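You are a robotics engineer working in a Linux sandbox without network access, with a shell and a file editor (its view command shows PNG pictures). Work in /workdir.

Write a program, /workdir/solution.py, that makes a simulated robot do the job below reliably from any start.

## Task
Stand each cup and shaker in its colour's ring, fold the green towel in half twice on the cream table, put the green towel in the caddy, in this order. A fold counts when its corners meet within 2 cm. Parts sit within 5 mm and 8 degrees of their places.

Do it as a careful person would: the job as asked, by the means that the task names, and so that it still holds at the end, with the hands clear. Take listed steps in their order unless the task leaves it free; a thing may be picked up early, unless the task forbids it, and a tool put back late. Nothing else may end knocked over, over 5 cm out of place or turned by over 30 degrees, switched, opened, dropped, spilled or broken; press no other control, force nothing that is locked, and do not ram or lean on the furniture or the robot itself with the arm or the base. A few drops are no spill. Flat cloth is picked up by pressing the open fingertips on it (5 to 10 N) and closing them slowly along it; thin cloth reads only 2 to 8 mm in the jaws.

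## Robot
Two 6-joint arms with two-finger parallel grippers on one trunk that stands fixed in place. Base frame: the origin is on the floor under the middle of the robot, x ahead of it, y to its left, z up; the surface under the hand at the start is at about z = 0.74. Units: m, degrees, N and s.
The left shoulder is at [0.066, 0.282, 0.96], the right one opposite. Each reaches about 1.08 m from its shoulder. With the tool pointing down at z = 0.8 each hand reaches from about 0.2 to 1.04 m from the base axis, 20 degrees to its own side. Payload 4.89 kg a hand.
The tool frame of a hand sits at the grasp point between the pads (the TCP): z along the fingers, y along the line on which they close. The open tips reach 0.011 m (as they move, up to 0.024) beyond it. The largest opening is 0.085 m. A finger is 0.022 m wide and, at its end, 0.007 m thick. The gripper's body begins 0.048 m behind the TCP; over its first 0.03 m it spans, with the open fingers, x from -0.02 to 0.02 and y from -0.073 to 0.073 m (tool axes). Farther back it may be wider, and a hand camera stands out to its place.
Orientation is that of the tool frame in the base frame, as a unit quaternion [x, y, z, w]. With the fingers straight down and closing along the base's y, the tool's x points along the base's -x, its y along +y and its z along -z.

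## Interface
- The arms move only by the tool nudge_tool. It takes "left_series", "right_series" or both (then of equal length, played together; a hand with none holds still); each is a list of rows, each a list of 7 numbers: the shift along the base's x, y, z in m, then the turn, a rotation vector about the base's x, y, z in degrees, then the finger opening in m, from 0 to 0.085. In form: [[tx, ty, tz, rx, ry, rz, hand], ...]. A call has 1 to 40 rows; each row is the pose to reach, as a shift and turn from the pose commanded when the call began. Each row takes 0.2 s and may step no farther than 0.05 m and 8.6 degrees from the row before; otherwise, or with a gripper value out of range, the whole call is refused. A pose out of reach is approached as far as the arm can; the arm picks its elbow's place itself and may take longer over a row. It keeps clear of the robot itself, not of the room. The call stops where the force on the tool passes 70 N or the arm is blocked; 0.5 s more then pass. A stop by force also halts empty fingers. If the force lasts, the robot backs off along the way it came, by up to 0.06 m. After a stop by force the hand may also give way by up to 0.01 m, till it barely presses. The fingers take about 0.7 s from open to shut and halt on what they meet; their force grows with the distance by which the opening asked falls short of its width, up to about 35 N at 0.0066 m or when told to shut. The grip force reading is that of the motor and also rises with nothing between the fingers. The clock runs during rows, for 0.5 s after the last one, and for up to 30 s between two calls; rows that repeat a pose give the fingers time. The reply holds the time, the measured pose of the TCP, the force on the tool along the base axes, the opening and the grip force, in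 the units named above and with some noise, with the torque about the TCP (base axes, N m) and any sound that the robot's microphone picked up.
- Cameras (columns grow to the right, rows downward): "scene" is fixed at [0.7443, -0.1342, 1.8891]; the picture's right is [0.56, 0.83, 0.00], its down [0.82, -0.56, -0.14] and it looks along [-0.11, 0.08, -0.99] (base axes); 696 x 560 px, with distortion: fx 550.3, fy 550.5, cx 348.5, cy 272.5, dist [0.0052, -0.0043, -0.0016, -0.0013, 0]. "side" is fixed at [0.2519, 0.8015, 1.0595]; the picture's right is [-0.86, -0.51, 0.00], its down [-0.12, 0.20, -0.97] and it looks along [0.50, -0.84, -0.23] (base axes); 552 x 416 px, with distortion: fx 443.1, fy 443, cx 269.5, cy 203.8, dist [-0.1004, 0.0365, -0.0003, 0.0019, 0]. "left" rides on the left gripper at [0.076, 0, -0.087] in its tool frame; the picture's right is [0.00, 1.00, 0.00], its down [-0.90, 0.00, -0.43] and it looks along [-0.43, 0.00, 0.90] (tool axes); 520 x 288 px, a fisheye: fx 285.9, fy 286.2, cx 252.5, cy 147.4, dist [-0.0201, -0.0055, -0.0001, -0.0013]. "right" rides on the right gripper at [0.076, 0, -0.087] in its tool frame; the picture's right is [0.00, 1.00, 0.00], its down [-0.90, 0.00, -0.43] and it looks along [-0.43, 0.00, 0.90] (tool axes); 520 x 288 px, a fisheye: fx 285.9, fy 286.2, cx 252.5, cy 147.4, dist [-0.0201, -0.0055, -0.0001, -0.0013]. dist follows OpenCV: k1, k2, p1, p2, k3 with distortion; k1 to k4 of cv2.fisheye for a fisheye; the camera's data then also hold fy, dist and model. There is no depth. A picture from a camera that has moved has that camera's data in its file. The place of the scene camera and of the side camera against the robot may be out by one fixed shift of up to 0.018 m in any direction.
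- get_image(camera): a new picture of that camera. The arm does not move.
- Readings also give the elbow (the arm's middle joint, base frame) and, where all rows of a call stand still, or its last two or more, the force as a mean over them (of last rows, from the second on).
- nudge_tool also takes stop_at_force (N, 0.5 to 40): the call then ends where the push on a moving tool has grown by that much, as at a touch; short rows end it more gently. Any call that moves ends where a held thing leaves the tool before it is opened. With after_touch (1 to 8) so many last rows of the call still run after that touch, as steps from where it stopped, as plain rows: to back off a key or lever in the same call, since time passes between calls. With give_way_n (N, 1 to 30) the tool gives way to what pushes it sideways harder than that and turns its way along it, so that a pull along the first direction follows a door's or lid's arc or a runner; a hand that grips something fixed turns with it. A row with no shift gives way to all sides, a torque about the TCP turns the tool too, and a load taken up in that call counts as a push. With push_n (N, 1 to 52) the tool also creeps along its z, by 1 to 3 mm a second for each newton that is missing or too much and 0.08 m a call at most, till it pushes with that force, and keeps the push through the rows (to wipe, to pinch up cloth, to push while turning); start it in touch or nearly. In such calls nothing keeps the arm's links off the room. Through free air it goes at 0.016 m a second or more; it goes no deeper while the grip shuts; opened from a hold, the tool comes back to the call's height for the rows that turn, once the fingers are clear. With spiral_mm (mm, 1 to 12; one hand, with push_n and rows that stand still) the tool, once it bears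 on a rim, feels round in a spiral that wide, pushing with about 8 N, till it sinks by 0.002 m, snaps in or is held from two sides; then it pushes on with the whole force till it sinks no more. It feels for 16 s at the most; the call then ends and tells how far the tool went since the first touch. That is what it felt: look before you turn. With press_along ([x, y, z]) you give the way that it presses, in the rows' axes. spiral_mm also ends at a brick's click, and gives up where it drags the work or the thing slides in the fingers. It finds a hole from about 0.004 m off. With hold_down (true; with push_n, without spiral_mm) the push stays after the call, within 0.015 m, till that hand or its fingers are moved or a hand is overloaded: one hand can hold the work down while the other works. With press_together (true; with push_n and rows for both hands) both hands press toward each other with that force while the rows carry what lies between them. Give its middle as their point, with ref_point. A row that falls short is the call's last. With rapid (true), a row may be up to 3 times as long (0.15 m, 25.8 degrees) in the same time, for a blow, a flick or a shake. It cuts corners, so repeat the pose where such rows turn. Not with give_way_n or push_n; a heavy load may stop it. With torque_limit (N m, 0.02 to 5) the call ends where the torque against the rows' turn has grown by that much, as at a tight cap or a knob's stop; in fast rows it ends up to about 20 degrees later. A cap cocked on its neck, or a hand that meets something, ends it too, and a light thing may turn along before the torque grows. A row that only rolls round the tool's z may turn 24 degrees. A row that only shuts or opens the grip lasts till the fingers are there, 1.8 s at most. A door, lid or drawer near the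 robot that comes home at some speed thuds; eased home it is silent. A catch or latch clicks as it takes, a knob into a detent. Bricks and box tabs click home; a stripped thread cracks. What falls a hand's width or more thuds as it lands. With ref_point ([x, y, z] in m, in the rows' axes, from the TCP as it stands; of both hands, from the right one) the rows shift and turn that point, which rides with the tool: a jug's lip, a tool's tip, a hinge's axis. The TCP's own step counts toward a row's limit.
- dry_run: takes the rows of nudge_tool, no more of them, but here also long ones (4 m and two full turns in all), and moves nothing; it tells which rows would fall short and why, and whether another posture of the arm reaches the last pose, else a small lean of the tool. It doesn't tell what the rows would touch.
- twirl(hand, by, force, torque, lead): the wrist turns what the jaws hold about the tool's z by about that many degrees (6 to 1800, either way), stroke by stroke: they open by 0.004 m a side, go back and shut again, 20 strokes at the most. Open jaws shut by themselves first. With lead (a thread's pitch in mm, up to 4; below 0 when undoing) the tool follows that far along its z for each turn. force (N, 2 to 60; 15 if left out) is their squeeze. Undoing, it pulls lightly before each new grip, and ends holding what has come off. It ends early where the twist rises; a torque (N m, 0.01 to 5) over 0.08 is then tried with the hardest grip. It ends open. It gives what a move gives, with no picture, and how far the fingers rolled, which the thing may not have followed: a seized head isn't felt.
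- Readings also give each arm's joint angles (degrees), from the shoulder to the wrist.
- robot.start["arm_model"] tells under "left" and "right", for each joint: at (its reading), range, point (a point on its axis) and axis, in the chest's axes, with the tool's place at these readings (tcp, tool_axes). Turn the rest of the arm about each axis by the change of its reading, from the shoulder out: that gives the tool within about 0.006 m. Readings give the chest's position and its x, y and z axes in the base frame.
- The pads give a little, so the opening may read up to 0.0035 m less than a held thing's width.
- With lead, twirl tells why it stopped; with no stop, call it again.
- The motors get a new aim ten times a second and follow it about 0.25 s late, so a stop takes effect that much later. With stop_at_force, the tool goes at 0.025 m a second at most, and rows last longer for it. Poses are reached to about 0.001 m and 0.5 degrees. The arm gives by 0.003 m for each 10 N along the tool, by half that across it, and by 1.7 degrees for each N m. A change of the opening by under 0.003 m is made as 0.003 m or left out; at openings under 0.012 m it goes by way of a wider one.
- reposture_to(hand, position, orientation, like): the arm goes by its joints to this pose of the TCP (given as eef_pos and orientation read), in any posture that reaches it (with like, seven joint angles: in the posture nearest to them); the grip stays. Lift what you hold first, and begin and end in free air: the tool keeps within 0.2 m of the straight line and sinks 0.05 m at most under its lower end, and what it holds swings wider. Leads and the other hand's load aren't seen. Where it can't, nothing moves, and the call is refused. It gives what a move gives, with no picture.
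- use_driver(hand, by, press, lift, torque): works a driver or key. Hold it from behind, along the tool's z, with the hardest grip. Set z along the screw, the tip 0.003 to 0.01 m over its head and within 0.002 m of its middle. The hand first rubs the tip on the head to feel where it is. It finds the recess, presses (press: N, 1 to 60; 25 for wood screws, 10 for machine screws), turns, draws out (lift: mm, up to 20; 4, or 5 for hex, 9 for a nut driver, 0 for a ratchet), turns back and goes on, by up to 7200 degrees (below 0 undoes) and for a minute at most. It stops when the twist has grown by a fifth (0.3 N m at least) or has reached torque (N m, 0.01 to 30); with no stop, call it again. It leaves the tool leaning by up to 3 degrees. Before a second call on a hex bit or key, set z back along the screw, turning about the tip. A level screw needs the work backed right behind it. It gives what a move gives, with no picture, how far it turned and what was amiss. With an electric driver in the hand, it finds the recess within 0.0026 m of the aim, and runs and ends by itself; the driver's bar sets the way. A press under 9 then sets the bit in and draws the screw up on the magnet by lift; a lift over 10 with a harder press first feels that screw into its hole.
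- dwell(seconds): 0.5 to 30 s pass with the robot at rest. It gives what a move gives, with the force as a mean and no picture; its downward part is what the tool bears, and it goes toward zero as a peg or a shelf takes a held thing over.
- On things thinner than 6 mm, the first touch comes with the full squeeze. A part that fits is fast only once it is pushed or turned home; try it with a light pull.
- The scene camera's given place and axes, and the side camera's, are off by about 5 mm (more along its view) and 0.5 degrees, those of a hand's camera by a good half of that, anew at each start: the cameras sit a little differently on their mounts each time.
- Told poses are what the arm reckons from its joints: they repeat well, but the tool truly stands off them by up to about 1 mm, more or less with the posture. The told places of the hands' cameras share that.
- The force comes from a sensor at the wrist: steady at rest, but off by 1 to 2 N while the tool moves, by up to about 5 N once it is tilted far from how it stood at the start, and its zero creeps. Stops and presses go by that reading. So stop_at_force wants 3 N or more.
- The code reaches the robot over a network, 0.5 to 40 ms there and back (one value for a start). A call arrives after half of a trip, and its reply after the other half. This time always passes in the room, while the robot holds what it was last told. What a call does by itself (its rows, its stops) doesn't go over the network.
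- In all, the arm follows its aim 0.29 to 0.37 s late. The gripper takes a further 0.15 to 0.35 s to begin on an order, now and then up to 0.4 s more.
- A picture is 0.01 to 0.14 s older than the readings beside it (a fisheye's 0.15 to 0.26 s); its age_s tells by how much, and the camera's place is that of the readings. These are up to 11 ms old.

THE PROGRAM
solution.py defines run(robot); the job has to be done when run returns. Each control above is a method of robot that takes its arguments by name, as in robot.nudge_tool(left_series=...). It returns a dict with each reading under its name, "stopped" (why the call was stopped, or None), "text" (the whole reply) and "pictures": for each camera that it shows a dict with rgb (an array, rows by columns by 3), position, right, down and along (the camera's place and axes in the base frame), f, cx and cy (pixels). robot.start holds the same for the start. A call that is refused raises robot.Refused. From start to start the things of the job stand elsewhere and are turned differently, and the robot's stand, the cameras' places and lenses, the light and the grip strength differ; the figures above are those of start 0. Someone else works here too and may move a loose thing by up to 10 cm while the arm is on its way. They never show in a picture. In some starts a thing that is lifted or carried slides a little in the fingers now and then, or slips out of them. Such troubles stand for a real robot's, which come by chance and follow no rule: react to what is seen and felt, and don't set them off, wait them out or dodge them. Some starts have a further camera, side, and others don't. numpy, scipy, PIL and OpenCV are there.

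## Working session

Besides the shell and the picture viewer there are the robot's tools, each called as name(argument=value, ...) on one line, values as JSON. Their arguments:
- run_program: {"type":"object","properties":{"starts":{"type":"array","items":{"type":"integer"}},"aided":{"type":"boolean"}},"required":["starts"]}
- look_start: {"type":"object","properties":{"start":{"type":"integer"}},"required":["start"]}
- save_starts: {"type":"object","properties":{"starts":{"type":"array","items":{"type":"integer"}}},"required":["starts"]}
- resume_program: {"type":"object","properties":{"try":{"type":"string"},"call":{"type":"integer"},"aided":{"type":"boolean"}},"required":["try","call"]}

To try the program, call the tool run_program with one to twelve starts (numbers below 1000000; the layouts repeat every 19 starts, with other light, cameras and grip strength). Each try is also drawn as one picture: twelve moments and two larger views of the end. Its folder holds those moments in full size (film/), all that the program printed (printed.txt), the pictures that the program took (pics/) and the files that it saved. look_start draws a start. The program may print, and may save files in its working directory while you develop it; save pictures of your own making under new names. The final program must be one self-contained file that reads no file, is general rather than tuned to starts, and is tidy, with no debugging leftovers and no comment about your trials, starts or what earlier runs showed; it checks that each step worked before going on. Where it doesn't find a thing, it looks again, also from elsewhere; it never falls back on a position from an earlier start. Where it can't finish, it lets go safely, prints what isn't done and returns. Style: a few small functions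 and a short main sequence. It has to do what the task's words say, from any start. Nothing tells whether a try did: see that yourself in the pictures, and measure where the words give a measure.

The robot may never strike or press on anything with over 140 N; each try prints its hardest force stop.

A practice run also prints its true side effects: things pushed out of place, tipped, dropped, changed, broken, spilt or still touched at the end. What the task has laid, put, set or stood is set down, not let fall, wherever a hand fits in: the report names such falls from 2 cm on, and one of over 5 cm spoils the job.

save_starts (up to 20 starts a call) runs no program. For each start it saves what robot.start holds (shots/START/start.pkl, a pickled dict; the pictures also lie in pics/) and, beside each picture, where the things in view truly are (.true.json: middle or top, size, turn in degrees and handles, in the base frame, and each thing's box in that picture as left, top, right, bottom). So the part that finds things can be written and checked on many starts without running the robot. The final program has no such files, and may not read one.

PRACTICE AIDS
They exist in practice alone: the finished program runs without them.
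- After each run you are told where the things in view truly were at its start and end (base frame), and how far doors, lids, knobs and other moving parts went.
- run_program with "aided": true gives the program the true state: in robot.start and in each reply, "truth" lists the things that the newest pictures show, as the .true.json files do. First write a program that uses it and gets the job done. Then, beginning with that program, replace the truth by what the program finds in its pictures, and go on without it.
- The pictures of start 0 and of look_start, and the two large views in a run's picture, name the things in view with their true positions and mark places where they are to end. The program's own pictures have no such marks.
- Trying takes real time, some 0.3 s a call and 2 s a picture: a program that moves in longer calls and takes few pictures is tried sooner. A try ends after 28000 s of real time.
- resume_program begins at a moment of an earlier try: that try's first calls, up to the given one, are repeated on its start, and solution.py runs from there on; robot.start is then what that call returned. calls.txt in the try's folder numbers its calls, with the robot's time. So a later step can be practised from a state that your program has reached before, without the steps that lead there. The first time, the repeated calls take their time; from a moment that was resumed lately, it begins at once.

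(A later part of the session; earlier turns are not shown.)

```bash
cd /workdir && cat r16.py && cat src/exp16.py && python3 r16.py 030 | head -150
```

```text
import glob,sys,numpy as np
R=[]
for f in sorted(glob.glob('runs/%s_*/log.txt'%sys.argv[1])):
    for l in open(f):
        if l.startswith('RES {'): d=eval(l[4:]); d['s']=int(f.split('start')[1].split('/')[0]); R.append(d)
for d in R: d['gap']=sum(d['d2'][0])-sum(d['d2'][1])
if __name__=='__main__':
  for d in sorted(R,key=lambda d:(d['w'],d['force'],d['inset'])):
    print('%d k%-2d w%d F%-4s in%d st%-2d stag%-3d al%-3d len%d/%d'%(d['s'],d['k'],d['w'],d['force'],d['inset'],d['steps'],d['stagger'],d['along'],*d['length']),*d['widths'][:3],'|',*np.ravel(d['d1']),'|',*np.ravel(d['d2']),'| gap',d['gap'],'left',*np.ravel(d['left']))

CUT[0] = 2100
RNG = np.random.default_rng(START + 900)
def pick(*a): return a[RNG.integers(len(a))]
_length = Outline.edge_length
def edge_length(s, way):
    r = _length(s, way); log('NOTE edge', way, TAG[0].split('/')[-1], mm(r), 'far', mm(_length(s, 0)), 'area %.2f' % (s.area / LONG / SHORT), 'true', apart(tc3(ROOM[0])), 'z', mm(tc3(ROOM[0])[:, 2] - 0.741)); return r
Outline.edge_length = edge_length
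trace('unroll')
LAYERS = []
_turn2 = turn_abreast
def turn_abreast(room, goal):
    _turn2(room, goal)
    if TAG[0].endswith('/fold'):
        c = tc3(room); LAYERS[:] = sorted(([0, 3], [1, 2]), key=lambda e: -c[e, :2].mean(0) @ heading(315))
def rows(room, widths, hands=HANDS):
    rises = tip_reach((widths[1:] + widths[:-1]) / 2) - tip_reach(widths[0])
    room.move({h: [opened(raised(room.at[h], z), w) for z, w in zip(rises, widths[1:])] for h in hands})
def trial(room, k, site, W):
    inset, (w, phase), force, steps = pick(0.003, 0.009), pick((0.051, 0), (0.04, 0), (0.046, 0.0098), (0.06, 0)), pick(5.0, 10.5), pick(4, 10)
    c0 = tc3(room)[:, :2]; n = heading(315); low, top = [sorted(e, key=lambda i: c0[i] @ across(n)) for e in LAYERS]
    u = unit(c0[top[1]] - c0[top[0]]); n = -across(u); edge = c0[top].mean(0) + (site + phase) * u
    P = dict(left=edge_pinch(edge, n, w, inset), right=edge_pinch(edge + W * n, -n, w, 0.013))
    if k == 0: poise(room, P)
    press(room, P, force); M = [np.round(np.array(room.reply[h + '_moment'])[:2] @ heading(P[h].yaw), 3).item() for h in HANDS]; F = round(room.force('left')[2], 1)
    t = room.reply['t']; rows(room, np.append(np.linspace(w, 0.013, steps + 1), 0)); t = room.reply['t'] - t
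    def drawn():
        c = tc3(room)[:, :2]; return [mm((c[e] - c0[e]) @ u * (1, -1)) for e in (top, low)]
    w0 = room.width('left'); F2 = round(room.force('left')[2], 1); z = room.at['left'][2]
    room.move({h: [raised(room.at[h], 0.015)] for h in HANDS}, step=0.02); w1 = room.width('left'); room.pictures('scene', 'left'); d1 = drawn()
    room.move({h: [raised(room.at[h], 0.02)] for h in HANDS}, step=0.02); w2 = [room.width(h) for h in HANDS]; room.pictures('scene', 'left'); d2 = drawn()
    room.move({h: [raised(room.at[h], z - room.at[h][2])] for h in HANDS}, step=0.012, stop_at_force=10)
    rows(room, np.array([0.004, 0.02, 0.035, 0.05, 0.062, 0.072, 0.08]))
    room.move({h: [raised(room.at[h], 0.03)] for h in HANDS}); room.pictures('scene')
    stagger = (c0[top].mean(0) - c0[low].mean(0)) @ -n
    log('RES', dict(k=k, site=mm(site), inset=mm(inset), w=mm(w), force=force, steps=steps, stagger=mm(stagger), along=mm((c0[low].mean(0) - c0[top].mean(0)) @ u), length=mm([norm(c0[e[0]] - c0[e[1]]) for e in (top, low)]),
                    M=M, F=[float(F), float(F2)], t=round(t, 1), widths=[round(1e3 * x, 1) for x in (w0, w1, *w2)], d1=d1, d2=d2, left=drawn()))
def put_towel_away(room):
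    tag('T')
    for attempt in range(3):
        try:
            outline = fold(room, lay_out(room), 0); check_fold(outline, 1, 0.005); break
        except Mishap as e: print('Trying again:', e); let_go_of_towel(room)
    tag('T trials'); c = tc3(room)[:, :2]; W = norm(halving_line(outline, 1)['right'] - c[LAYERS[1]].mean(0))
    for k, site in enumerate((0, 2, -2, 4, -4, 0, 2, -2, 4, -4, 0, 0)):
        trial(room, k, site * 0.0196, W)
    room.grip(HANDS, 0.08)
116 k1  w40 F5.0  in3 st10 stag3   al-1  len314/318 4.4 3.9 3.9 | -1 18 1 19 | 4 28 6 28 | gap -2 left 1 16 2 15
116 k2  w40 F5.0  in3 st4  stag2   al-1  len297/301 1.6 1.6 1.6 | 13 6 9 4 | 23 6 9 4 | gap 16 left 7 4 5 2
119 k6  w40 F5.0  in3 st4  stag22  al-9  len198/235 1.3 0.0 0.0 | 7 -11 8 -12 | 7 -11 8 -12 | gap 0 left 0 19 1 19
123 k8  w40 F5.0  in3 st4  stag-8  al-9  len190/269 3.6 3.6 3.6 | 0 12 1 -4 | 0 12 1 -8 | gap 19 left -4 -7 -3 -5
128 k5  w40 F5.0  in3 st4  stag15  al-10 len270/281 11.1 10.7 10.7 | 18 16 18 13 | 27 26 26 24 | gap 3 left 7 2 6 0
128 k7  w40 F5.0  in3 st4  stag14  al-8  len259/279 2.3 2.3 2.3 | 9 14 -5 11 | 18 14 -5 11 | gap 26 left 9 14 -14 11
130 k8  w40 F5.0  in3 st10 stag4   al-1  len251/273 1.9 1.9 1.9 | -1 19 -1 -1 | -1 31 -1 -5 | gap 36 left -1 -1 -1 -9
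114 k0  w40 F5.0  in9 st10 stag-3  al1   len334/337 3.6 3.6 3.6 | 18 18 18 18 | 25 26 25 27 | gap -1 left 4 4 4 5
116 k9  w40 F5.0  in9 st10 stag6   al-6  len231/250 6.5 6.5 6.5 | 25 -2 24 -1 | 27 -2 39 -2 | gap -12 left -2 -2 -3 -2
123 k6  w40 F5.0  in9 st4  stag-16 al-6  len173/251 4.4 4.4 4.4 | 16 -3 11 -3 | 16 4 10 11 | gap -1 left -5 -11 -9 -10
123 k9  w40 F5.0  in9 st10 stag-5  al-9  len201/278 2.1 2.1 2.1 | 10 -1 -17 0 | 10 -1 -19 0 | gap 28 left -7 -1 -19 -1
129 k2  w40 F5.0  in9 st4  stag4   al-6  len282/296 0.0 0.0 0.0 | -18 15 -17 15 | -18 16 -17 15 | gap 0 left 7 10 15 10
129 k9  w40 F5.0  in9 st10 stag14  al6   len265/295 4.9 4.9 4.9 | 24 -5 19 -4 | 31 -5 31 -4 | gap -1 left -6 -5 -8 -4
116 k5  w40 F10.5 in3 st4  stag4   al4   len281/302 3.9 3.9 3.9 | 15 10 15 13 | 23 14 23 15 | gap -1 left 10 8 12 10
119 k1  w40 F10.5 in3 st10 stag7   al6   len292/284 2.3 2.1 2.1 | 15 8 15 -7 | 15 15 15 -5 | gap 20 left 12 28 12 10
123 k0  w40 F10.5 in3 st10 stag-2  al-1  len334/337 2.3 2.3 2.3 | 18 16 18 16 | 23 21 23 20 | gap 1 left 5 27 -1 27
123 k5  w40 F10.5 in3 st4  stag-17 al-3  len198/270 3.1 2.9 2.9 | 21 -4 15 -8 | 29 -5 15 -8 | gap 17 left 31 -5 24 -8
123 k10 w40 F10.5 in3 st10 stag-3  al-15 len208/300 6.8 2.1 2.1 | 7 1 7 -1 | 8 1 9 0 | gap 0 left 6 1 7 -1
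128 k9  w40 F10.5 in3 st4  stag22  al-16 len231/281 2.7 2.7 2.7 | 24 -8 4 -4 | 39 -7 1 -4 | gap 35 left 43 -7 8 -4
130 k3  w40 F10.5 in3 st4  stag-1  al-5  len242/263 5.3 4.3 4.3 | 2 11 2 18 | 2 14 2 26 | gap -12 left 2 2 2 3
130 k6  w40 F10.5 in3 st4  stag6   al-4  len236/261 3.1 2.4 2.4 | 1 17 1 18 | 2 28 2 19 | gap 9 left 0 -12 0 -14
132 k8  w40 F10.5 in3 st10 stag4   al4   len241/268 0.0 0.0 0.0 | -1 -27 1 -12 | -1 -28 1 -12 | gap -18 left -1 -16 1 2
114 k6  w40 F10.5 in9 st10 stag5   al1   len261/288 7.6 2.8 2.8 | 1 13 1 -5 | 1 21 1 -4 | gap 25 left -3 33 -1 10
119 k3  w40 F10.5 in9 st4  stag11  al13  len245/258 2.7 2.7 2.7 | 50 17 47 -12 | 53 36 50 -5 | gap 44 left 45 36 42 22
120 k3  w40 F10.5 in9 st10 stag-1  al2   len299/295 5.2 4.4 4.4 | 1 21 0 25 | 1 30 0 32 | gap -1 left 0 29 0 49
120 k10 w40 F10.5 in9 st10 stag0   al-17 len167/208 4.8 3.6 3.6 | -1 21 -2 -5 | -1 29 -2 -7 | gap 37 left -29 22 -29 17
131 k6  w40 F10.5 in9 st10 stag2   al1   len253/255 1.5 1.5 1.5 | 11 30 6 10 | 11 36 6 11 | gap 30 left 11 7 6 -2
114 k8  w46 F5.0  in3 st10 stag10  al9   len236/289 4.0 4.0 4.0 | 0 18 0 21 | 0 22 0 32 | gap -10 left 0 -5 0 -1
116 k4  w46 F5.0  in3 st10 stag3   al4   len274/293 3.6 2.1 2.1 | 20 0 1 0 | 23 1 -2 1 | gap 25 left -8 1 -9 0
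116 k8  w46 F5.0  in3 st10 stag7   al0   len230/262 3.9 3.9 3.9 | 0 15 0 16 | 0 18 0 29 | gap -11 left -1 0 -1 13
119 k8  w46 F5.0  in3 st4  stag23  al-5  len177/207 1.7 0.0 0.0 | -3 -13 0 -7 | -3 -19 1 -12 | gap -11 left -8 4 -4 6
129 k3  w46 F5.0  in3 st4  stag1   al-2  len265/270 3.8 3.8 3.8 | 0 18 1 23 | 0 23 1 50 | gap -28 left -5 -19 -4 3
130 k9  w46 F5.0  in3 st4  stag6   al4   len253/283 1.7 0.0 0.0 | 2 1 1 0 | -7 3 -7 2 | gap 1 left -12 2 -10 2
132 k2  w46 F5.0  in3 st4  stag2   al-3  len287/305 7.2 7.2 7.2 | 13 13 11 12 | 20 14 19 12 | gap 3 left -2 1 -2 -1
114 k4  w46 F5.0  in9 st10 stag0   al6   len288/302 6.8 6.8 6.8 | 10 -2 11 -2 | 20 0 24 0 | gap -4 left 5 -1 -5 -1
119 k5  w46 F5.0  in9 st4  stag23  al-4  len157/220 5.3 4.8 4.8 | 10 -14 11 5 | 17 -14 17 4 | gap -18 left -2 -36 0 -15
120 k8  w46 F5.0  in9 st10 stag2   al-5  len221/240 2.3 2.0 2.0 | 0 22 0 23 | 0 22 0 25 | gap -3 left 1 17 0 21
123 k4  w46 F5.0  in9 st10 stag-22 al10  len212/257 2.3 2.3 2.3 | 25 -1 -9 -1 | 25 -1 -19 -1 | gap 44 left 14 -1 -11 -1
123 k7  w46 F5.0  in9 st10 stag-4  al-8  len190/271 3.6 2.3 2.3 | 3 0 -10 0 | 12 0 -11 0 | gap 23 left 0 0 -1 1
128 k1  w46 F5.0  in9 st4  stag11  al-17 len301/297 2.7 2.7 2.7 | 0 18 0 14 | 0 28 0 13 | gap 15 left -1 13 0 10
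130 k10 w46 F5.0  in9 st4  stag4   al5   len262/291 4.3 4.3 4.3 | 17 9 18 9 | 20 19 20 19 | gap 0 left 31 -10 31 -9
131 k11 w46 F5.0  in9 st4  stag12  al21  len248/235 4.8 4.8 4.8 | 21 2 8 6 | 30 3 15 6 | gap 12 left 3 -7 -9 -3
114 k2  w46 F10.5 in3 st4  stag-2  al6   len319/332 3.2 3.2 3.2 | 18 23 17 23 | 21 23 21 23 | gap 0 left -2 13 -2 14
114 k7  w46 F10.5 in3 st4  stag7   al12  len231/279 0.0 0.0 0.0 | -19 -1 -19 0 | -19 0 -18 1 | gap -2 left 0 -5 -7 -3
114 k9  w46 F10.5 in3 st4  stag10  al7   len241/290 3.6 3.6 3.6 | 22 1 22 0 | 33 1 33 0 | gap 1 left 13 -1 27 0
116 k6  w46 F10.5 in3 st10 stag3   al4   len262/280 4.7 4.7 4.7 | 0 15 0 13 | 0 29 0 25 | gap 4 left 0 17 0 15
119 k4  w46 F10.5 in3 st10 stag15  al14  len181/209 6.3 2.3 2.3 | 22 0 0 0 | 22 0 -15 0 | gap 37 left 25 -1 -10 0
128 k11 w46 F10.5 in3 st10 stag6   al-32 len184/259 2.3 2.3 2.3 | -3 15 -3 -6 | -3 19 -3 -5 | gap 24 left -2 30 -2 5
129 k10 w46 F10.5 in3 st10 stag15  al4   len277/307 4.6 3.8 3.8 | 5 10 6 2 | 6 17 7 2 | gap 14 left -7 2 -7 -11
131 k1  w46 F10.5 in3 st10 stag3   al-3  len324/326 4.4 4.4 4.4 | 13 13 13 14 | 19 21 19 22 | gap -1 left 13 1 14 1
132 k5  w46 F10.5 in3 st4  stag5   al2   len280/304 3.5 3.5 3.5 | 12 1 11 0 | 20 8 20 6 | gap 2 left 17 -12 16 -13
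114 k11 w46 F10.5 in9 st4  stag7   al13  len244/283 5.6 5.6 5.6 | -10 8 -10 16 | -7 17 -10 23 | gap -3 left -14 -23 -18 -7
120 k0  w46 F10.5 in9 st4  stag-2  al-1  len336/337 6.8 6.8 6.8 | 11 23 12 23 | 20 31 21 32 | gap -2 left -1 9 0 10
120 k4  w46 F10.5 in9 st4  stag-3  al-8  len269/246 3.6 2.9 2.9 | 26 0 5 0 | 30 0 2 0 | gap 28 left 10 -1 -1 -1
120 k7  w46 F10.5 in9 st10 stag2   al-6  len230/249 5.2 5.2 5.2 | 0 25 3 26 | 7 29 10 30 | gap -4 left -9 18 -8 17
128 k4  w46 F10.5 in9 st4  stag14  al-11 len266/279 6.1 6.1 6.1 | 17 1 18 0 | 26 1 28 0 | gap -1 left -4 1 -2 0
130 k5  w46 F10.5 in9 st10 stag0   al-9  len215/239 4.8 4.8 4.8 | 7 17 12 10 | 11 26 13 18 | gap 6 left -10 -9 -8 -15
131 k0  w46 F10.5 in9 st10 stag4   al-4  len335/335 6.3 6.3 6.3 | 13 23 13 21 | 21 30 21 28 | gap 2 left 4 7 4 5
132 k4  w46 F10.5 in9 st10 stag4   al1   len289/314 4.8 4.8 4.8 | 30 0 27 0 | 39 1 37 1 | gap 2 left 8 1 10 1
119 k0  w51 F5.0  in3 st4  stag7   al7   len332/321 2.1 2.1 2.1 | 16 17 15 16 | 23 23 21 23 | gap 2 left 20 19 18 19
119 k2  w51 F5.0  in3 st10 stag12  al15  len252/262 3.6 2.3 2.3 | 23 -2 12 -2 | 30 -2 14 -2 | gap 16 left 9 -2 6 -2
120 k9  w51 F5.0  in3 st4  stag2   al-7  len203/219 2.0 2.0 2.0 | 23 -3 -9 -5 | 23 -3 -13 -5 | gap 38 left 40 -3 17 -6
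120 k11 w51 F5.0  in3 st10 stag0   al-15 len176/222 2.9 2.9 2.9 | 12 26 12 -7 | 12 38 12 -7 | gap 45 left 1 28 1 0
123 k11 w51 F5.0  in3 st10 stag-4  al-14 len201/292 2.3 2.3 2.3 | 2 -1 4 -2 | 2 -1 5 -1 | gap -3 left 1 -14 3 -17
128 k6  w51 F5.0  in3 st4  stag14  al-10 len261/275 0.0 0.0 0.0 | 13 -4 13 -8 | 15 -7 14 -10 | gap 4 left 1 1 0 -4
129 k6  w51 F5.0  in3 st10 stag11  al-1  len275/310 3.8 3.8 3.8 | 14 16 14 17 | 21 22 21 25 | gap -3 left 21 11 21 11
131 k9  w51 F5.0  in3 st4  stag3   al8   len263/275 5.9 5.2 5.2 | 23 0 23 -1 | 33 0 43 -1 | gap -9 left -10 0 19 -1
119 k11 w51 F5.0  in9 st10 stag16  al1   len157/192 10.5 10.1 10.1 | 14 10 14 10 | 25 20 24 19 | gap 2 left -11 -4 -9 -4
120 k2  w51 F5.0  in9 st4  stag-3  al-2  len334/332 4.8 4.4 4.4 | 27 41 27 39 | 33 41 33 38 | gap 3 left 8 27 13 25
120 k6  w51 F5.0  in9 st10 stag2   al-10 len239/246 2.3 2.3 2.3 | 1 15 0 6 | 1 24 0 4 | gap 21 left -3 12 -5 2
129 k11 w51 F5.0  in9 st4  stag18  al10  len282/325 2.4 2.4 2.4 | 14 10 16 11 | 17 13 17 11 | gap 2 left 28 -2 29 -1
131 k2  w51 F5.0  in9 st10 stag3   al-3  len310/311 12.9 12.6 12.6 | 14 7 14 3 | 20 11 18 5 | gap 8 left 17 11 21 6
131 k3  w51 F5.0  in9 st4  stag4   al1   len282/284 4.8 4.8 4.8 | -1 14 -1 18 | -1 23 -2 28 | gap -4 left -1 7 -1 6
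131 k5  w51 F5.0  in9 st4  stag2   al2   len277/281 7.8 7.8 7.8 | 30 26 29 28 | 39 36 40 38 | gap -3 left 10 14 10 16
132 k6  w51 F5.0  in9 st4  stag4   al2   len276/301 7.2 4.8 4.8 | 4 19 5 16 | 7 31 7 28 | gap 3 left 12 18 12 16
132 k10 w51 F5.0  in9 st10 stag3   al-11 len243/265 2.4 2.4 2.4 | 6 12 9 12 | 8 9 10 11 | gap -4 left 0 -4 0 -3
132 k11 w51 F5.0  in9 st10 stag3   al-11 len247/268 4.0 4.0 4.0 | 15 24 17 25 | 23 23 26 24 | gap -4 left 8 -3 12 0
116 k11 w51 F10.5 in3 st4  stag9   al-4  len228/256 4.4 3.9 3.9 | -1 18 0 18 | 5 25 5 24 | gap 1 left 6 1 6 0
120 k1  w51 F10.5 in3 st10 stag-4  al-1  len328/327 6.4 6.0 6.0 | 10 23 10 22 | 13 33 12 33 | gap 1 left -12 6 -12 7
123 k3  w51 F10.5 in3 st4  stag-1  al-2  len283/289 2.3 2.3 2.3 | 9 27 3 -2 | 9 39 3 -3 | gap 48 left 9 64 3 30
130 k0  w51 F10.5 in3 st4  stag1   al-1  len332/337 4.1 1.9 1.9 | 18 19 17 19 | 20 24 18 20 | gap 6 left 4 45 2 40
130 k4  w51 F10.5 in3 st4  stag0   al-6  len238/257 6.5 4.1 4.1 | 28 1 25 2 | 35 1 40 1 | gap -5 left 22 1 17 1
132 k9  w51 F10.5 in3 st10 stag0   al-4  len257/265 1.9 1.9 1.9 | 19 -1 13 -1 | 34 -1 6 -1 | gap 28 left 17 -2 2 -2
116 k0  w51 F10.5 in9 st4  stag4   al-3  len336/336 4.7 3.1 3.1 | 20 19 19 16 | 27 26 27 23 | gap 3 left 11 11 10 8
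129 k1  w51 F10.5 in9 st4  stag2   al-6  len313/319 4.6 4.6 4.6 | 13 20 10 16 | 18 27 13 24 | gap 8 left 15 16 12 11
129 k7  w51 F10.5 in9 st4  stag8   al-1  len244/279 2.1 2.1 2.1 | 4 -5 1 -4 | 12 -4 1 -3 | gap 10 left -13 -5 -3 -4
130 k11 w51 F10.5 in9 st10 stag4   al5   len243/272 5.3 5.3 5.3 | 17 29 16 28 | 24 38 23 37 | gap 2 left 0 14 0 14
131 k7  w51 F10.5 in9 st4  stag3   al3   len236/251 4.4 2.2 2.2 | 16 -4 3 -3 | 24 -4 2 -3 | gap 21 left -17 -8 -8 -6
132 k3  w51 F10.5 in9 st4  stag3   al-2  len288/308 4.8 4.5 4.5 | 2 20 2 11 | 5 25 4 20 | gap 6 left 4 -5 4 -10
114 k3  w60 F5.0  in3 st10 stag-1  al5   len309/321 6.4 6.0 6.0 | 13 27 12 25 | 16 38 16 35 | gap 3 left 16 5 16 3
114 k5  w60 F5.0  in3 st4  stag5   al2   len284/308 4.0 4.0 4.0 | 28 28 26 27 | 35 37 31 36 | gap 5 left 11 12 9 12
116 k10 w60 F5.0  in3 st4  stag6   al-6  len235/255 7.3 7.5 7.5 | 11 18 9 11 | 19 22 16 15 | gap 10 left 12 -5 11 -11
119 k9  w60 F5.0  in3 st10 stag21  al-4  len181/205 2.7 2.7 2.7 | 11 -2 0 -3 | 12 -2 1 -3 | gap 12 left 10 -12 10 -13
128 k8  w60 F5.0  in3 st4  stag19  al-18 len237/280 3.6 3.2 3.2 | -1 29 -1 15 | -1 29 -1 23 | gap 6 left 1 5 1 -1
130 k7  w60 F5.0  in3 st4  stag7   al-3  len247/274 4.1 1.7 1.7 | 24 0 23 -1 | 33 0 28 -1 | gap 6 left 0 -3 4 -3
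114 k1  w60 F5.0  in9 st10 stag-3  al1   len325/328 11.2 10.8 10.8 | 18 20 17 13 | 22 27 21 17 | gap 11 left 4 3 4 -7
114 k10 w60 F5.0  in9 st4  stag5   al14  len229/262 6.0 6.0 6.0 | -7 32 -11 25 | -7 38 -11 29 | gap 13 left -15 1 -19 -2
116 k3  w60 F5.0  in9 st10 stag2   al-1  len286/294 5.2 4.7 4.7 | 1 35 0 22 | 1 47 0 35 | gap 13 left 1 11 1 1
116 k7  w60 F5.0  in9 st10 stag2   al6   len246/266 2.1 2.1 2.1 | 21 2 19 2 | 31 3 16 2 | gap 16 left 14 2 3 2
119 k7  w60 F5.0  in9 st4  stag20  al-10 len179/217 9.2 4.0 4.0 | -3 10 4 11 | 4 10 12 11 | gap -9 left -9 11 0 11
120 k5  w60 F5.0  in9 st10 stag0   al-13 len261/248 7.2 7.2 7.2 | 36 3 28 -9 | 46 5 38 -8 | gap 21 left 32 -10 25 -23
123 k1  w60 F5.0  in9 st10 stag0   al-4  len302/311 3.6 3.6 3.6 | 26 14 21 14 | 30 22 23 22 | gap 7 left 14 8 7 8
128 k3  w60 F5.0  in9 st4  stag14  al-17 len260/263 4.4 4.4 4.4 | -3 21 -2 9 | -5 31 -4 19 | gap 11 left -5 0 -4 -10
129 k0  w60 F5.0  in9 st10 stag1   al-2  len332/331 5.3 4.9 4.9 | 33 21 24 20 | 40 27 31 26 | gap 10 left 19 1 11 1
129 k8  w60 F5.0  in9 st10 stag7   al3   len261/287 11.2 10.5 10.5 | 3 19 3 7 | 7 31 7 9 | gap 22 left -4 0 -3 -6
130 k1  w60 F5.0  in9 st10 stag0   al0   len284/296 4.8 4.8 4.8 | 20 22 20 16 | 20 32 21 25 | gap 6 left 7 7 7 6
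130 k2  w60 F5.0  in9 st10 stag-2  al0   len270/283 4.8 4.8 4.8 | 34 2 24 3 | 43 2 31 3 | gap 11 left 26 3 16 4
131 k8  w60 F5.0  in9 st4  stag1   al6   len261/264 4.8 4.8 4.8 | 1 20 -1 14 | 1 34 -1 28 | gap 8 left 0 -2 -2 -8
131 k10 w60 F5.0  in9 st4  stag11  al23  len273/256 6.3 5.9 5.9 | 25 29 18 29 | 33 30 27 31 | gap 5 left 2 24 0 24
132 k7  w60 F5.0  in9 st10 stag4   al3   len247/274 4.5 4.0 4.0 | 21 -1 16 -2 | 30 -1 23 -1 | gap 7 left 5 1 6 0
123 k2  w60 F10.5 in3 st4  stag1   al-7  len281/296 10.9 10.4 10.4 | 21 9 17 8 | 29 9 20 8 | gap 10 left -10 8 -1 8
128 k2  w60 F10.5 in3 st4  stag13  al-15 len289/287 3.6 3.6 3.6 | 26 21 23 21 | 36 21 32 21 | gap 4 left 12 16 8 16
128 k10 w60 F10.5 in3 st10 stag11  al-35 len195/278 56.1 0.0 0.0 | 0 0 6 -2 | 0 0 6 -2 | gap -4 left -11 22 -4 21
129 k5  w60 F10.5 in3 st10 stag2   al-18 len275/270 5.6 3.2 3.2 | 10 23 6 -12 | 17 30 12 -10 | gap 45 left 5 -4 2 -41
132 k0  w60 F10.5 in3 st4  stag-3  al-5  len329/333 5.1 4.8 4.8 | 31 20 25 18 | 40 25 34 23 | gap 8 left 18 3 14 1
132 k1  w60 F10.5 in3 st10 stag-1  al-6  len308/318 16.8 8.8 8.8 | 12 20 12 17 | 13 29 12 17 | gap 13 left 13 9 12 1
119 k10 w60 F10.5 in9 st10 stag18  al-4  len183/207 10.5 10.1 10.1 | 29 24 28 13 | 39 35 39 23 | gap 12 left 9 17 11 6
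128 k0  w60 F10.5 in9 st4  stag10  al-19 len324/318 11.1 10.7 10.7 | 21 25 22 23 | 26 32 29 30 | gap -1 left 9 14 11 11
129 k4  w60 F10.5 in9 st4  stag4   al-12 len289/271 3.5 3.5 3.5 | 33 0 30 0 | 34 0 29 0 | gap 5 left 13 0 1 0
131 k4  w60 F10.5 in9 st4  stag3   al2   len276/279 12.6 12.6 12.6 | 27 -1 26 -1 | 44 -1 12 -1 | gap 32 left 1 -3 1 -3
```

```bash
cd /workdir && cat src/core.py src/move.py
```

```text
"""Stands the cups and shakers in their rings, folds the towel twice and lays it in the caddy."""
from collections import Counter
from contextlib import suppress
from copy import copy
from dataclasses import dataclass, replace

import cv2
import numpy as np
from scipy import ndimage
from scipy.optimize import linear_sum_assignment
from scipy.spatial import cKDTree
from scipy.spatial.transform import Rotation as Rot

HANDS = ("left", "right")
SIDE = {"left": 1.0, "right": -1.0}
OTHER = {"left": "right", "right": "left"}
UP = np.array([0.0, 0.0, 1.0])
TABLE_Z = 0.74
TABLE_HALF = np.array([0.4, 0.6])
FULL_OPEN = 0.085


class Failed(Exception):
    """A step did not work and cannot be repaired."""


class Mishap(Exception):
    """A step did not work and can be begun again."""


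class Unseen(Mishap):
    """What was looked for is not in the pictures."""


def norm(v):
    return np.linalg.norm(v, axis=-1)


def unit(v):
    v = np.asarray(v, float)
    return v / np.maximum(norm(v), 1e-12)[..., None]


def dot(a, b):
    return (a * b).sum(axis=-1)


def heading(degrees):
    return np.stack([np.cos(np.radians(degrees)), np.sin(np.radians(degrees))], axis=-1)


def bearing(v):
    return np.degrees(np.arctan2(np.asarray(v)[..., 1], np.asarray(v)[..., 0]))


def wrap(degrees, period=360.0):
    return (degrees + period / 2) % period - period / 2


def across(v):
    return np.stack([-v[..., 1], v[..., 0]], axis=-1)


def turned(xy, degrees):
    xy, (c, s) = np.asarray(xy, float), heading(degrees)
    return c * xy + s * across(xy)


def at_height(xy, z):
    xy = np.asarray(xy, float)[..., :2]
    return np.concatenate([xy, np.broadcast_to(z, xy.shape[:-1])[..., None]], axis=-1)


# ---------------------------------------------------------------- arms
# A pose is [x, y, z, lean_x, lean_y, yaw, opening]: the tool hangs straight down, is turned by
# yaw about the vertical, and then its wrist leans toward (lean_x, lean_y) by that many degrees.

DOWN = Rot.from_quat([0, 1, 0, 0])


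def pose(xy, z, yaw=0.0, opening=FULL_OPEN, lean=(0.0, 0.0)):
    return np.array([xy[0], xy[1], z, lean[0], lean[1], yaw, opening], float)


def leaning(lean):
    return Rot.from_rotvec(at_height(across(lean), 0.0), degrees=True)


def rotation(q):
    return leaning(q[..., 3:5]) * Rot.from_rotvec(q[..., 5:6] * UP, degrees=True) * DOWN


def pose_of(position, turn, opening, near_yaw=0.0):
    back = -turn.apply(UP)
    lean = unit(back[..., :2]) * np.degrees(np.arccos(np.clip(back[..., 2:], -1, 1)))
    yaw = near_yaw + wrap(bearing((leaning(-lean) * turn).apply([-1, 0, 0])) - near_yaw)
    return np.concatenate([position, lean, np.stack(np.broadcast_arrays(yaw, opening), axis=-1)], axis=-1)


def shifted(q, by):
    q = q.copy()
    q[..., :np.shape(by)[-1]] += by
    return q


def raised(q, by):
    return shifted(q, np.multiply.outer(by, UP))


def opened(q, opening):
    q = q.copy()
    q[..., 6] = opening
    return q


def tip_reach(opening):
    """How far the fingertips stand beyond the TCP."""
    return np.sqrt(0.0575 ** 2 - (opening / 2 - 0.0055) ** 2) - 0.033


class Rig:
    """Moves both arms through lists of poses and keeps track of where they were sent."""

    def __init__(self, robot):
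        self.robot = robot
        self.reply = robot.start
        self.at = {h: pose((0, 0), 0, opening=min(robot.start[h + "_width"], FULL_OPEN)) for h in HANDS}
        self.at = {h: self.measured(h) for h in HANDS}

    def measured(self, hand):
        turn = Rot.from_quat(self.reply[hand + "_orientation"])
        return pose_of(self.reply[hand + "_eef_pos"], turn, self.at[hand][6], self.at[hand][5])

    def width(self, hand):
        return self.reply[hand + "_width"]

    def force(self, hand):
        return np.array(self.reply.get(hand + "_mean force", self.reply[hand + "_force"]))

    def move(self, paths, step=0.048, hold=0, **options):
        """Plays {hand: [poses]} together; returns why it ended early, or None."""
        hands = list(paths)
        last, rows = np.array([self.at[h] for h in hands]), []
        for i in range(max(len(path) for path in paths.values())):
            goal = np.array([paths[h][min(i, len(paths[h]) - 1)] for h in hands])
            d = goal - last
            n = max(norm(d[:, :3]).max() / step, np.hypot(norm(d[:, 3:5]), 1.3 * d[:, 5]).max() / 8.3, 1)
            n = int(np.ceil(n - 1e-6))
            rows += [last + d * k / n for k in range(1, n + 1)]
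            last = goal
        rows += rows[-1:] * hold
        while rows:
            swing = [abs(row - rows[0])[:, 3:6].sum(axis=1).max() for row in rows[:40]]
            count = next((i for i, s in enumerate(swing) if s > 160), len(swing))
            stop = self.play(hands, np.array(rows[:count]), options)
            if stop:
                return stop
            rows = rows[count:]
        return None

    def play(self, hands, rows, options):
        series = {}
        for i, h in enumerate(hands):
            turns = (rotation(rows[:, i]) * rotation(self.at[h]).inv()).as_rotvec(degrees=True)
            series[h + "_series"] = np.column_stack(
                [rows[:, i, :3] - self.at[h][:3], turns, np.clip(rows[:, i, 6], 0, FULL_OPEN)]).tolist()
        try:
            self.reply = self.robot.nudge_tool(**series, **options)
        except self.robot.Refused as refusal:
            return f"refused: {refusal}"
        stop = self.reply["stopped"]
        for i, h in enumerate(hands):
            self.at[h] = rows[np.argmin(norm(rows[:, i, :3] - self.reply[h + "_eef_pos"])) if stop else -1, i].copy()
            self.at[h][6] = rows[-1, i, 6]
            real = self.measured(h)
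            off = norm(real[:3] - self.at[h][:3])
            if off > 0.008 or (rotation(real) * rotation(self.at[h]).inv()).magnitude() > 0.07:
                stop = stop or "fell short"
            if stop or (off > 0.0007 and norm(self.force(h)) < 3):
                self.at[h] = real
        return stop

    def go(self, hand, *path, **options):
        return self.move({hand: path}, **options)

    def grip(self, hands, opening):
        self.move({h: [opened(self.at[h], opening)] for h in hands})

    def pictures(self, *cameras):
        self.reply = self.robot.dwell(seconds=0.5)
        return [self.robot.get_image(camera=camera)["pictures"][camera] for camera in cameras]


def hand_spheres(opening):
    """Spheres (x, y, z, radius in the tool frame) that enclose fingers, palm, camera and wrist."""
    half, tip = opening / 2, tip_reach(opening)
    finger = [(x, half + r, tip - back, r) for x in (-0.007, 0.007)
              for back, r in ((0.004, 0.004), (0.016, 0.005), (0.03, 0.007))]
    finger += [(0, half + 0.013, tip - 0.046, 0.015), (0, 0.03 + 0.55 * half, -0.068, 0.021)]
    body = [(0, 0, -0.09, 0.04), (0, 0, -0.14, 0.042), (0, 0, -0.19, 0.046), (0, 0, -0.255, 0.06),
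            (0.082, 0, -0.1, 0.027), (0.05, 0, -0.12, 0.025)]
    return np.array(finger + [(x, -y, z, r) for x, y, z, r in finger] + body)


def shoulder(hand):
    return np.array([0.06, SIDE[hand] * 0.42, 0.96])


def arm_shape(hand, poses):
    """For each pose: the spheres of hand and wrist, their radii, the reach left and the last joint's angle."""
    axes = rotation(poses).as_matrix()
    wrist = poses[:, :3] - 0.242 * axes[:, :, 2]
    out = (wrist - shoulder(hand))[:, :2]
    swing = bearing(out) + SIDE[hand] * np.degrees(np.arcsin(np.minimum(0.134 / norm(out), 1)))
    lateral = at_height(across(heading(swing)), 0.0)
    ahead = unit(np.cross(axes[:, :, 2], lateral))
    knee = wrist - 0.1 * ahead
    forearm = knee + SIDE[hand] * 0.127 * lateral
    local = hand_spheres(poses[0, 6])
    centres = np.concatenate([poses[:, None, :3] + np.einsum("nij,kj->nki", axes, local[:, :3]),
                              np.stack([knee, forearm, forearm + SIDE[hand] * 0.02 * lateral], axis=1)], axis=1)
    roll = np.degrees(np.arccos(np.clip(-dot(axes[:, :, 0], ahead), -1, 1)))
    return (centres, np.append(local[:, 3], [0.06, 0.06, 0.05]), 0.817 - norm(forearm - shoulder(hand)),
            np.maximum(roll, abs(poses[:, 5] - swing)))


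IMPOSSIBLE = 10.0


def risk(hand, poses, table, clouds=()):
    """A cost for each pose: 0 with room to spare all round, IMPOSSIBLE or more where it cannot be taken."""
    centres, radii, reach, roll = arm_shape(hand, poses)
    x, y, z = np.moveaxis(centres - at_height(table, TABLE_Z), -1, 0)
    walls = (np.minimum(TABLE_HALF[0] - x, y + TABLE_HALF[1]) - radii).min(axis=1)
    floor = (z - radii - 0.08 * (y > TABLE_HALF[1])).min(axis=1)
    margins = [(walls - 0.005) / 0.06, floor / 0.004, (reach - 0.004) / 0.035, (0.655 - reach) / 0.025, (168 - roll) / 20]
    for tree, wanted in clouds:
        margins.append((tree.query(centres, distance_upper_bound=0.1)[0] - radii).min(axis=1) / wanted)
    lack = np.clip(1 - np.array(margins), 0, 5)
    return (lack ** 2).sum(axis=0) + IMPOSSIBLE * (lack > 1).any(axis=0)


def facing(hand, xy):
    """The yaw at which the last joint of that arm is in the middle of its range."""
    out = np.asarray(xy)[..., :2] - shoulder(hand)[:2]
    return bearing(out) + SIDE[hand] * np.degrees(np.arcsin(np.minimum(0.134 / norm(out), 1)))


# ---------------------------------------------------------------- getting about

TRAVEL_Z = 0.905


def over(q):
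    return raised(q, np.maximum(TRAVEL_Z - q[..., 2], 0))


def route(start, goal, table):
    """Up, away from the walls, across and down."""
    def inside(q):
        xy = np.minimum(np.maximum(q[:2], table + (-1, 0.19 - TABLE_HALF[1])), table + (TABLE_HALF[0] - 0.17, 1))
        return shifted(q, xy - q[:2])
    if abs(goal[5] - start[5]) < 10 and norm(goal[:2] - start[:2]) < 0.05:
        return [goal]
    return [over(start), inside(over(start)), inside(over(goal)), over(goal), goal]


LEANS = np.array([(0, 0)] + [tilt * heading(a) for tilt in range(5, 70, 5) for a in range(0, 360, 15)])


def eased(hand, q, table, clouds=()):
    """The pose with as much more lean as the arm needs to reach it and to keep off the walls."""
    poses = np.tile(q, (len(LEANS), 1))
    poses[:, 3:5] += LEANS
    return poses[np.argmin(risk(hand, poses, table, clouds) + 0.012 * norm(LEANS) + IMPOSSIBLE * (norm(poses[:, 3:5]) > 66))]


def rest_pose(hand, table):
    return pose((0.42, table[1] + {"left": 0.48, "right": -0.32}[hand]), 1.0)


def view_pose(hand, target, distance, yaw, table):
    """A safe pose from which the hand's camera has the target in the clear part of its picture."""
    leans = [(0, 0)] + [tilt * heading(a) for tilt in (10, 20, 30, 40) for a in range(0, 360, 30)]
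    poses = np.array([pose(target, 0, yaw, FULL_OPEN, lean) for lean in leans])
    poses[:, :3] = target + rotation(poses).apply([0.15 * distance - 0.01, 0, -distance])
    poses[:, 5] = facing(hand, target) + np.clip(wrap(yaw - facing(hand, target)), -145, 145)
    cost = risk(hand, poses, table) + 0.01 * norm(poses[:, 3:5])
    return poses[np.argmin(cost)] if cost.min() < IMPOSSIBLE else None
```

```bash
cd /workdir && cat src/dev.py src/full.py src/only.py sm.sh hooks5.py; cat src/room.py
```

```text
# ---- development only
import time, pickle, builtins
_LOG = open('log.txt', 'a')
_T0 = time.time()
def log(*a):
    _LOG.write(' '.join(str(np.round(x, 4).tolist()) if isinstance(x, (np.ndarray, float)) else str(x) for x in a) + '\n'); _LOG.flush()
class Spy:
    def __init__(s, robot):
        s.r = robot; s.start = robot.start; s.Refused = robot.Refused; s.n = 0; s.truth = {}; s.last = robot.start
        s.note(robot.start)
    def note(s, o):
        for x in o.get('truth', []) or []:
            s.truth[x['name'] + (' top' if 'top' in x and x['name'] == 'caddy' else '')] = x
    def __getattr__(s, name):
        f = getattr(s.r, name)
        def call(**kw):
            t = time.time(); s.n += 1
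            o = f(**kw); s.note(o)
            if name == 'get_image':
                p = dict(o['pictures'][kw['camera']]); p['rgb'] = cv2.imencode('.png', p['rgb'][:, :, ::-1])[1]
                with open('shots.pkl', 'ab') as fh:
                    pickle.dump(dict(n=s.n, cam=kw['camera'], pic=p, truth=o.get('truth'), read={k: v for k, v in s.last.items() if k not in ('pictures', 'text', 'truth')}, tag=TAG[0]), fh)
                tw = [x for x in o.get('truth') or [] if 'own_corners' in x]
                log('#%d' % s.n, 'pic', kw['camera'], TAG[0], *([tw[0]['own_corners'], tw[0]['lies_open']] if tw and ('towel' in TAG[0] or TAG[0].startswith('T')) else []))
            elif 't' in o:
                s.last = o
                hs = [h for h in HANDS if h + '_series' in kw] or HANDS
                log('#%d' % s.n, name[:5], 't=%.1f real=%.0f' % (o['t'], time.time() - _T0), {k: v for k, v in kw.items() if 'series' not in k} or '', (o['stopped'] or '')[:90],
                    *['| %s %s F%s w%.4f' % (h[0], o[h + '_eef_pos'], o[h + '_force'], o[h + '_width']) for h in hs], *[l for l in o['text'].split('\n') if 'sound' in l or 'heard' in l])
            return o
        return call
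TAG = ['']
def tag(t):
    TAG[0] = t; log('==', t)

import os, functools, traceback
START = int(os.getcwd().split('start')[-1].split('_')[0]) if 'start' in os.getcwd() else 0
def _short(x):
    if isinstance(x, (np.ndarray, float)): return str(np.round(x, 3).tolist())
    if isinstance(x, dict): return '{' + ', '.join(f'{k}: {_short(v)}' for k, v in x.items()) + '}'
    if isinstance(x, (list, tuple)): return '(' + ', '.join(map(_short, x)) + ')'
    if type(x).__name__ == 'Piece': return f'{x.name} {_short(x.centre)} {_short(x.axis)}'
    return str(x) if isinstance(x, (str, int, bool, type(None))) else ''
def trace(*names):
    for name in names:
        def wrap_(f, name=name):
            def g(*a, **k):
                old = TAG[0]; TAG[0] = old + '/' + name; log('==', TAG[0], *map(_short, a), _short(k) if k else '')
                try:
                    r = f(*a, **k)
                    if r is not None and _short(r): log('=>', name, _short(r))
                    return r
                except Exception as e:
                    log('!!', name, type(e).__name__, e); raise
                finally: TAG[0] = old
            return g
        globals()[name] = wrap_(globals()[name])
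def NOTE(*a): log('NOTE', *a)

# ---- logging of a whole run (development only)
def mm(x): return np.round(1e3 * np.asarray(x)).astype(int).tolist()
def tc3(room): return np.array(room.robot.truth['green towel']['own_corners']) if 'green towel' in room.robot.truth else np.zeros((4, 3))
def apart(c): return mm([norm(c[i] - c[j]) for i, j in ((0, 1), (2, 3), (0, 3), (1, 2), (0, 2), (1, 3))])
class Enough(Exception): pass
ROOM = []; CUT = [4300]
_print = print
def print(*a): log('PRINT', *a); _print(*a)
_init = Room.__init__
def init(s, robot):
    _init(s, Spy(robot)); ROOM.append(s); pickle.dump((s.table, s.white, s.mount), open('room.pkl', 'wb'))
Room.__init__ = init
_look = Room.look
def look(s, *c):
    if time.time() - _T0 > CUT[0]: raise Enough()
    return _look(s, *c)
Room.look = look
_flaws = Outline.flaws
def flaws(s, long, short):
    r = _flaws(s, long, short); c = tc3(ROOM[0])
    log('STATE', [x[0] for x in SIZES].index(long), TAG[0].split('/')[-1], 'area %.2f' % (s.area / long / short), *map(mm, r), 'true', apart(c), 'z', mm(c[:, 2] - 0.741)); return r
Outline.flaws = flaws
_turn = turn_abreast
def turn_abreast(room, goal):
    _turn(room, goal)
    if TAG[0].endswith('/fold'):
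        room.pictures('scene'); c = tc3(room); m = (room.at['left'][:3] + room.at['right'][:3]) / 2
        way = bearing(room.at['left'] - room.at['right']) - 90
        log('NOTE hang', [mm(np.append(turned(p[:2] - m[:2], -way), p[2] - m[2])) for p in c])
_release = release
def release(room, hands, *a):
    if TAG[0].endswith('/fold'):
        room.pictures('scene', *HANDS); c = tc3(room); m = (room.at['left'][:2] + room.at['right'][:2]) / 2; way = bearing(room.at['left'] - room.at['right']) - 90
        log('NOTE laid', [mm(np.append(turned(p[:2] - m, -way), p[2] - 0.741)) for p in c], np.round(room.at['left'][3:5]), np.round(room.at['right'][3:5]))
    _release(room, hands, *a)
_stretch = stretch
def stretch(room, *a):
    r = _stretch(room, *a); room.pictures('scene'); c = tc3(room)
    log('NOTE span', r, *[mm(norm(c - room.at[h][:3])) for h in HANDS]); return r
trace('pinch', 'find_towel', 'pinch_a_tip', 'take_tail', 'take_diagonal', 'take_short_edge', 'lay_flat', 'turn_over', 'fold', 'stow', 'check_stowed', 'let_go_of_towel',
      'move_piece', 'take', 'look_closely', 'insert', 'bring', 'look_in_hand', 'set_down', 'put_aside', 'locate_pieces', 'locate_caddy', 'check_rings')
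_stand, _away, _run = stand_pieces, put_towel_away, run
def stand_pieces(room):
    tag('P'); _stand(room); log('PIECES DONE')
_note = Room.note
def note(s, p):
    _note(s, p); log('NOTED', _short(p), p.name in s.placed)
Room.note = note
def put_towel_away(room):
    tag('T'); _away(room); log('TOWEL DONE', apart(tc3(room)), mm(tc3(room) - tc3(room).mean(0)))
def run(robot):
    try: _run(robot); AFTER(ROOM[0])
    except Enough: log('ENOUGH')
def AFTER(room): pass

def stand_pieces(room):
    tag('P'); room.overview(); locate_caddy(room)
def check_rings(room): pass
_outline_in = outline_in
def outline_in(room, views, *a):
    t = room.robot.truth.get('herb shaker')
    if t:
        c = np.array(t['centre']); P = [Piece('green', 'cup', c + d, UP) for d in (0.004 * UP, -0.004 * UP)] if c[2] > 0.775 else [Piece('green', 'cup', c, a) for a in np.eye(3)[:2]]
        views = [v.without([p.cloud() for p in P]) for v in views]
    return _outline_in(room, views, *a)
#!/bin/bash
# summary of towel stages
r=$1; shift
for d in ${@:-$(ls -d runs/${r}_start* | sed 's/.*start//')}; do echo "--- $d"; grep -E '^(NOTE span|STATE|NOTE edge .* (T|unroll) |NOTE edge 90|PRINT Try|AGAIN|TOWEL|ENOUGH|IRON)' runs/${r}_start$d/log.txt | sed 's/NOTE //; s/, / /g' | cut -c1-150; done
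exec(open('/workdir/hook0.py').read())
def lay_out(room):
    room.robot.note=lambda o:None
    room.robot.truth['green towel']=dict(own_corners=at_height(np.array([0.55,0.0])+turned(np.array([(-0.118,0.166),(-0.119,0.166),(-0.119,-0.166),(-0.118,-0.166)]),315),0.741).tolist())
    return O(np.array([0.6,0.0]),(LONG-0.054,SHORT),0,room.table)
def look_at_towel(room,xy,hands=HANDS): return O(np.array([0.55,0.0]),SIZES[1],45,room.table)


# ---------------------------------------------------------------- what is where

class Room(Rig):
    """The robot with its cameras calibrated, and what is known about the things on the table."""

    def __init__(self, robot):
        super().__init__(robot)
        pictures = robot.start["pictures"]
        self.table = find_table(pictures["scene"])
        self.white = table_colours(pictures, self.table)
        self.mount = {h: find_mount([pictures[h]], [self.measured(h)]) for h in HANDS}
        self.grid = Grid(self.table, TABLE_HALF + 0.02, 0.005)
        self.board = self.towel = np.zeros(self.grid.xy.shape[:2], bool)
        self.caddy = self.rings = None
        self.loose, self.placed, self.pinches = {}, set(), {}
        self.folded = self.stowed = False

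    def look(self, *cameras):
        views = []
        for camera, picture in zip(cameras, self.pictures(*cameras)):
            hands = {h: opened(self.measured(h), min(self.width(h), FULL_OPEN)) for h in HANDS}
            if camera in HANDS:
                picture = mounted(picture, hands[camera], self.mount[camera])
            views.append(View(picture, self.white[camera], hands.values()))
        return views

    def travel(self, hand, goal):
        return self.go(hand, *route(self.at[hand], goal, self.table))

    def park(self, *hands):
        rests = {h: rest_pose(h, self.table) for h in hands}
        paths = {h: route(self.at[h], q, self.table) for h, q in rests.items() if norm(self.at[h][:3] - q[:3]) > 0.01}
        if paths:
            self.move(paths)

    def overview(self):
        self.park(*HANDS)
        views = self.look("scene")
        self.note_flat_things(views)
        return views

    def note_flat_things(self, views):
        """Keeps track of where the towel and the board lie."""
        seen = sum(self.grid.view(view.picture, view.clear, TABLE_Z) for view in views) > 0.99
        teal = overhead(self.grid, views, lambda view: view.likeness("board") * view.clear, TABLE_Z + 0.008) > 0.45
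        self.towel = towel_mask(self.grid, views, TABLE_Z + 0.005)
        self.board = np.where(seen & ~self.towel, ndimage.binary_opening(teal, iterations=3), self.board)

    def seated(self, piece):
        """The piece standing in its ring."""
        return replace(piece, sunk=PLATE_Z - CADDY_FLOOR).resting(self.caddy.world(RINGS[self.rings[piece.name]]), UP, PLATE_Z)

    def note(self, piece):
        self.forget(piece)
        if piece.tilt < 8 and norm((piece.centre - self.seated(piece).centre) * (1, 1, 0.5)) < 0.006:
            self.placed.add(piece.name)
        else:
            self.loose[piece.name] = replace(piece, sunk=0.0)

    def forget(self, piece):
        self.loose.pop(piece.name, None)
        self.placed.discard(piece.name)

    def missing(self):
        return [piece for piece in PIECES if piece.name not in self.loose and piece.name not in self.placed]

    def others(self, piece=None):
        known = [*self.loose.values(), *(self.seated(p) for p in PIECES if p.name in self.placed)]
        return [other for other in known if piece is None or other.name != piece.name]

    def clouds(self, piece=None):
        """What a hand has to keep clear of while it handles that piece, and by how much."""
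        others = [other.cloud() for other in self.others(piece)]
        return [(cKDTree(self.caddy.cloud()), 0.004)] + ([(cKDTree(np.vstack(others)), 0.012)] if others else [])

    def in_caddy(self, xy):
        return (abs(turned(xy - self.caddy.centre, -self.caddy.yaw)) < CADDY_HALF).all(axis=-1)

    def clearance(self, taken=False):
        """For each cell of the grid, how far it lies inside the free part of the table."""
        taken = taken | self.board | self.in_caddy(self.grid.xy) | (abs(self.grid.xy - self.table) > TABLE_HALF).any(axis=-1)
        return (ndimage.distance_transform_edt(~taken) - ndimage.distance_transform_edt(taken)) * self.grid.cell


def look_around(room, spot, distance=0.28, yaws=(-90, 0, 90)):
    """Views of that spot from several sides, by the nearer hand."""
    hand = "left" if spot[1] > room.table[1] else "right"
    room.park(OTHER[hand])
    views = []
    for yaw in sorted(yaws, key=lambda yaw: yaw * np.sign(room.at[hand][5] + 1e-3), reverse=True):
        q = view_pose(hand, at_height(spot, TABLE_Z + 0.025), distance, yaw, room.table)
        if q is not None and not room.travel(hand, q):
            views += room.look(hand)
    return views


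def locate_caddy(room):
    """Finds the caddy in the overview and measures it from near by."""
    for distance in (0.25, 0.3, 0.2):
        rough = find_caddy(room.overview(), Grid(room.table, TABLE_HALF, 0.004), np.arange(-180, 180, 6))
        views = look_around(room, rough.world(RINGS.mean(axis=0)), distance, [0])
        if views:
            room.caddy = find_caddy(views, Grid(rough.centre, 0.3, 0.004), rough.yaw + np.arange(-9, 10, 3))
            room.caddy, agreement = room.caddy.fitted([views[0].without([p.cloud() for p in room.others()])])
            if agreement > 0.6:
                room.rings = room.rings or room.caddy.ring_numbers(views[0])
                return
    raise Failed("the caddy's rings were not found")


def search_spots(room, hint):
    """Where to look for missing pieces: near the hint, where the overview shows their colours, then everywhere."""
    if hint is not None:
        yield hint
    views = room.overview()
    area = ~room.towel & ~room.in_caddy(room.grid.xy) & (abs(room.grid.xy - room.table) < TABLE_HALF - 0.02).all(axis=-1)
    spots = [spot for p in room.missing() if p.colour in HUES for spot in likely_spots(p.colour, views, room.grid, area, 1)]
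    if spots:
        yield from [np.median(spots, axis=0), *spots]
    yield from (room.table + (x, y) for y in (0.42, 0.14, -0.14, -0.42) for x in (-0.22, 0.0, 0.22))


def locate_pieces(room, hint):
    """Looks until it is known where every cup and shaker is."""
    visited = []
    for spot in search_spots(room, hint) if room.missing() else ():
        if any(norm(spot - other) < 0.06 for other in visited):
            continue
        visited.append(spot)
        views = look_around(room, spot)
        low, high = np.maximum(spot - 0.25, room.table - TABLE_HALF), np.minimum(spot + 0.25, room.table + TABLE_HALF)
        for piece in room.missing() if views else ():
            score, found = find_piece(piece, views, Grid((low + high) / 2, (high - low) / 2, 0.005), room.others())
            if score > 0.25:
                room.note(found)
        if not room.missing():
            return
    if room.missing():
        raise Failed("not found: " + ", ".join(piece.name for piece in room.missing()))
```

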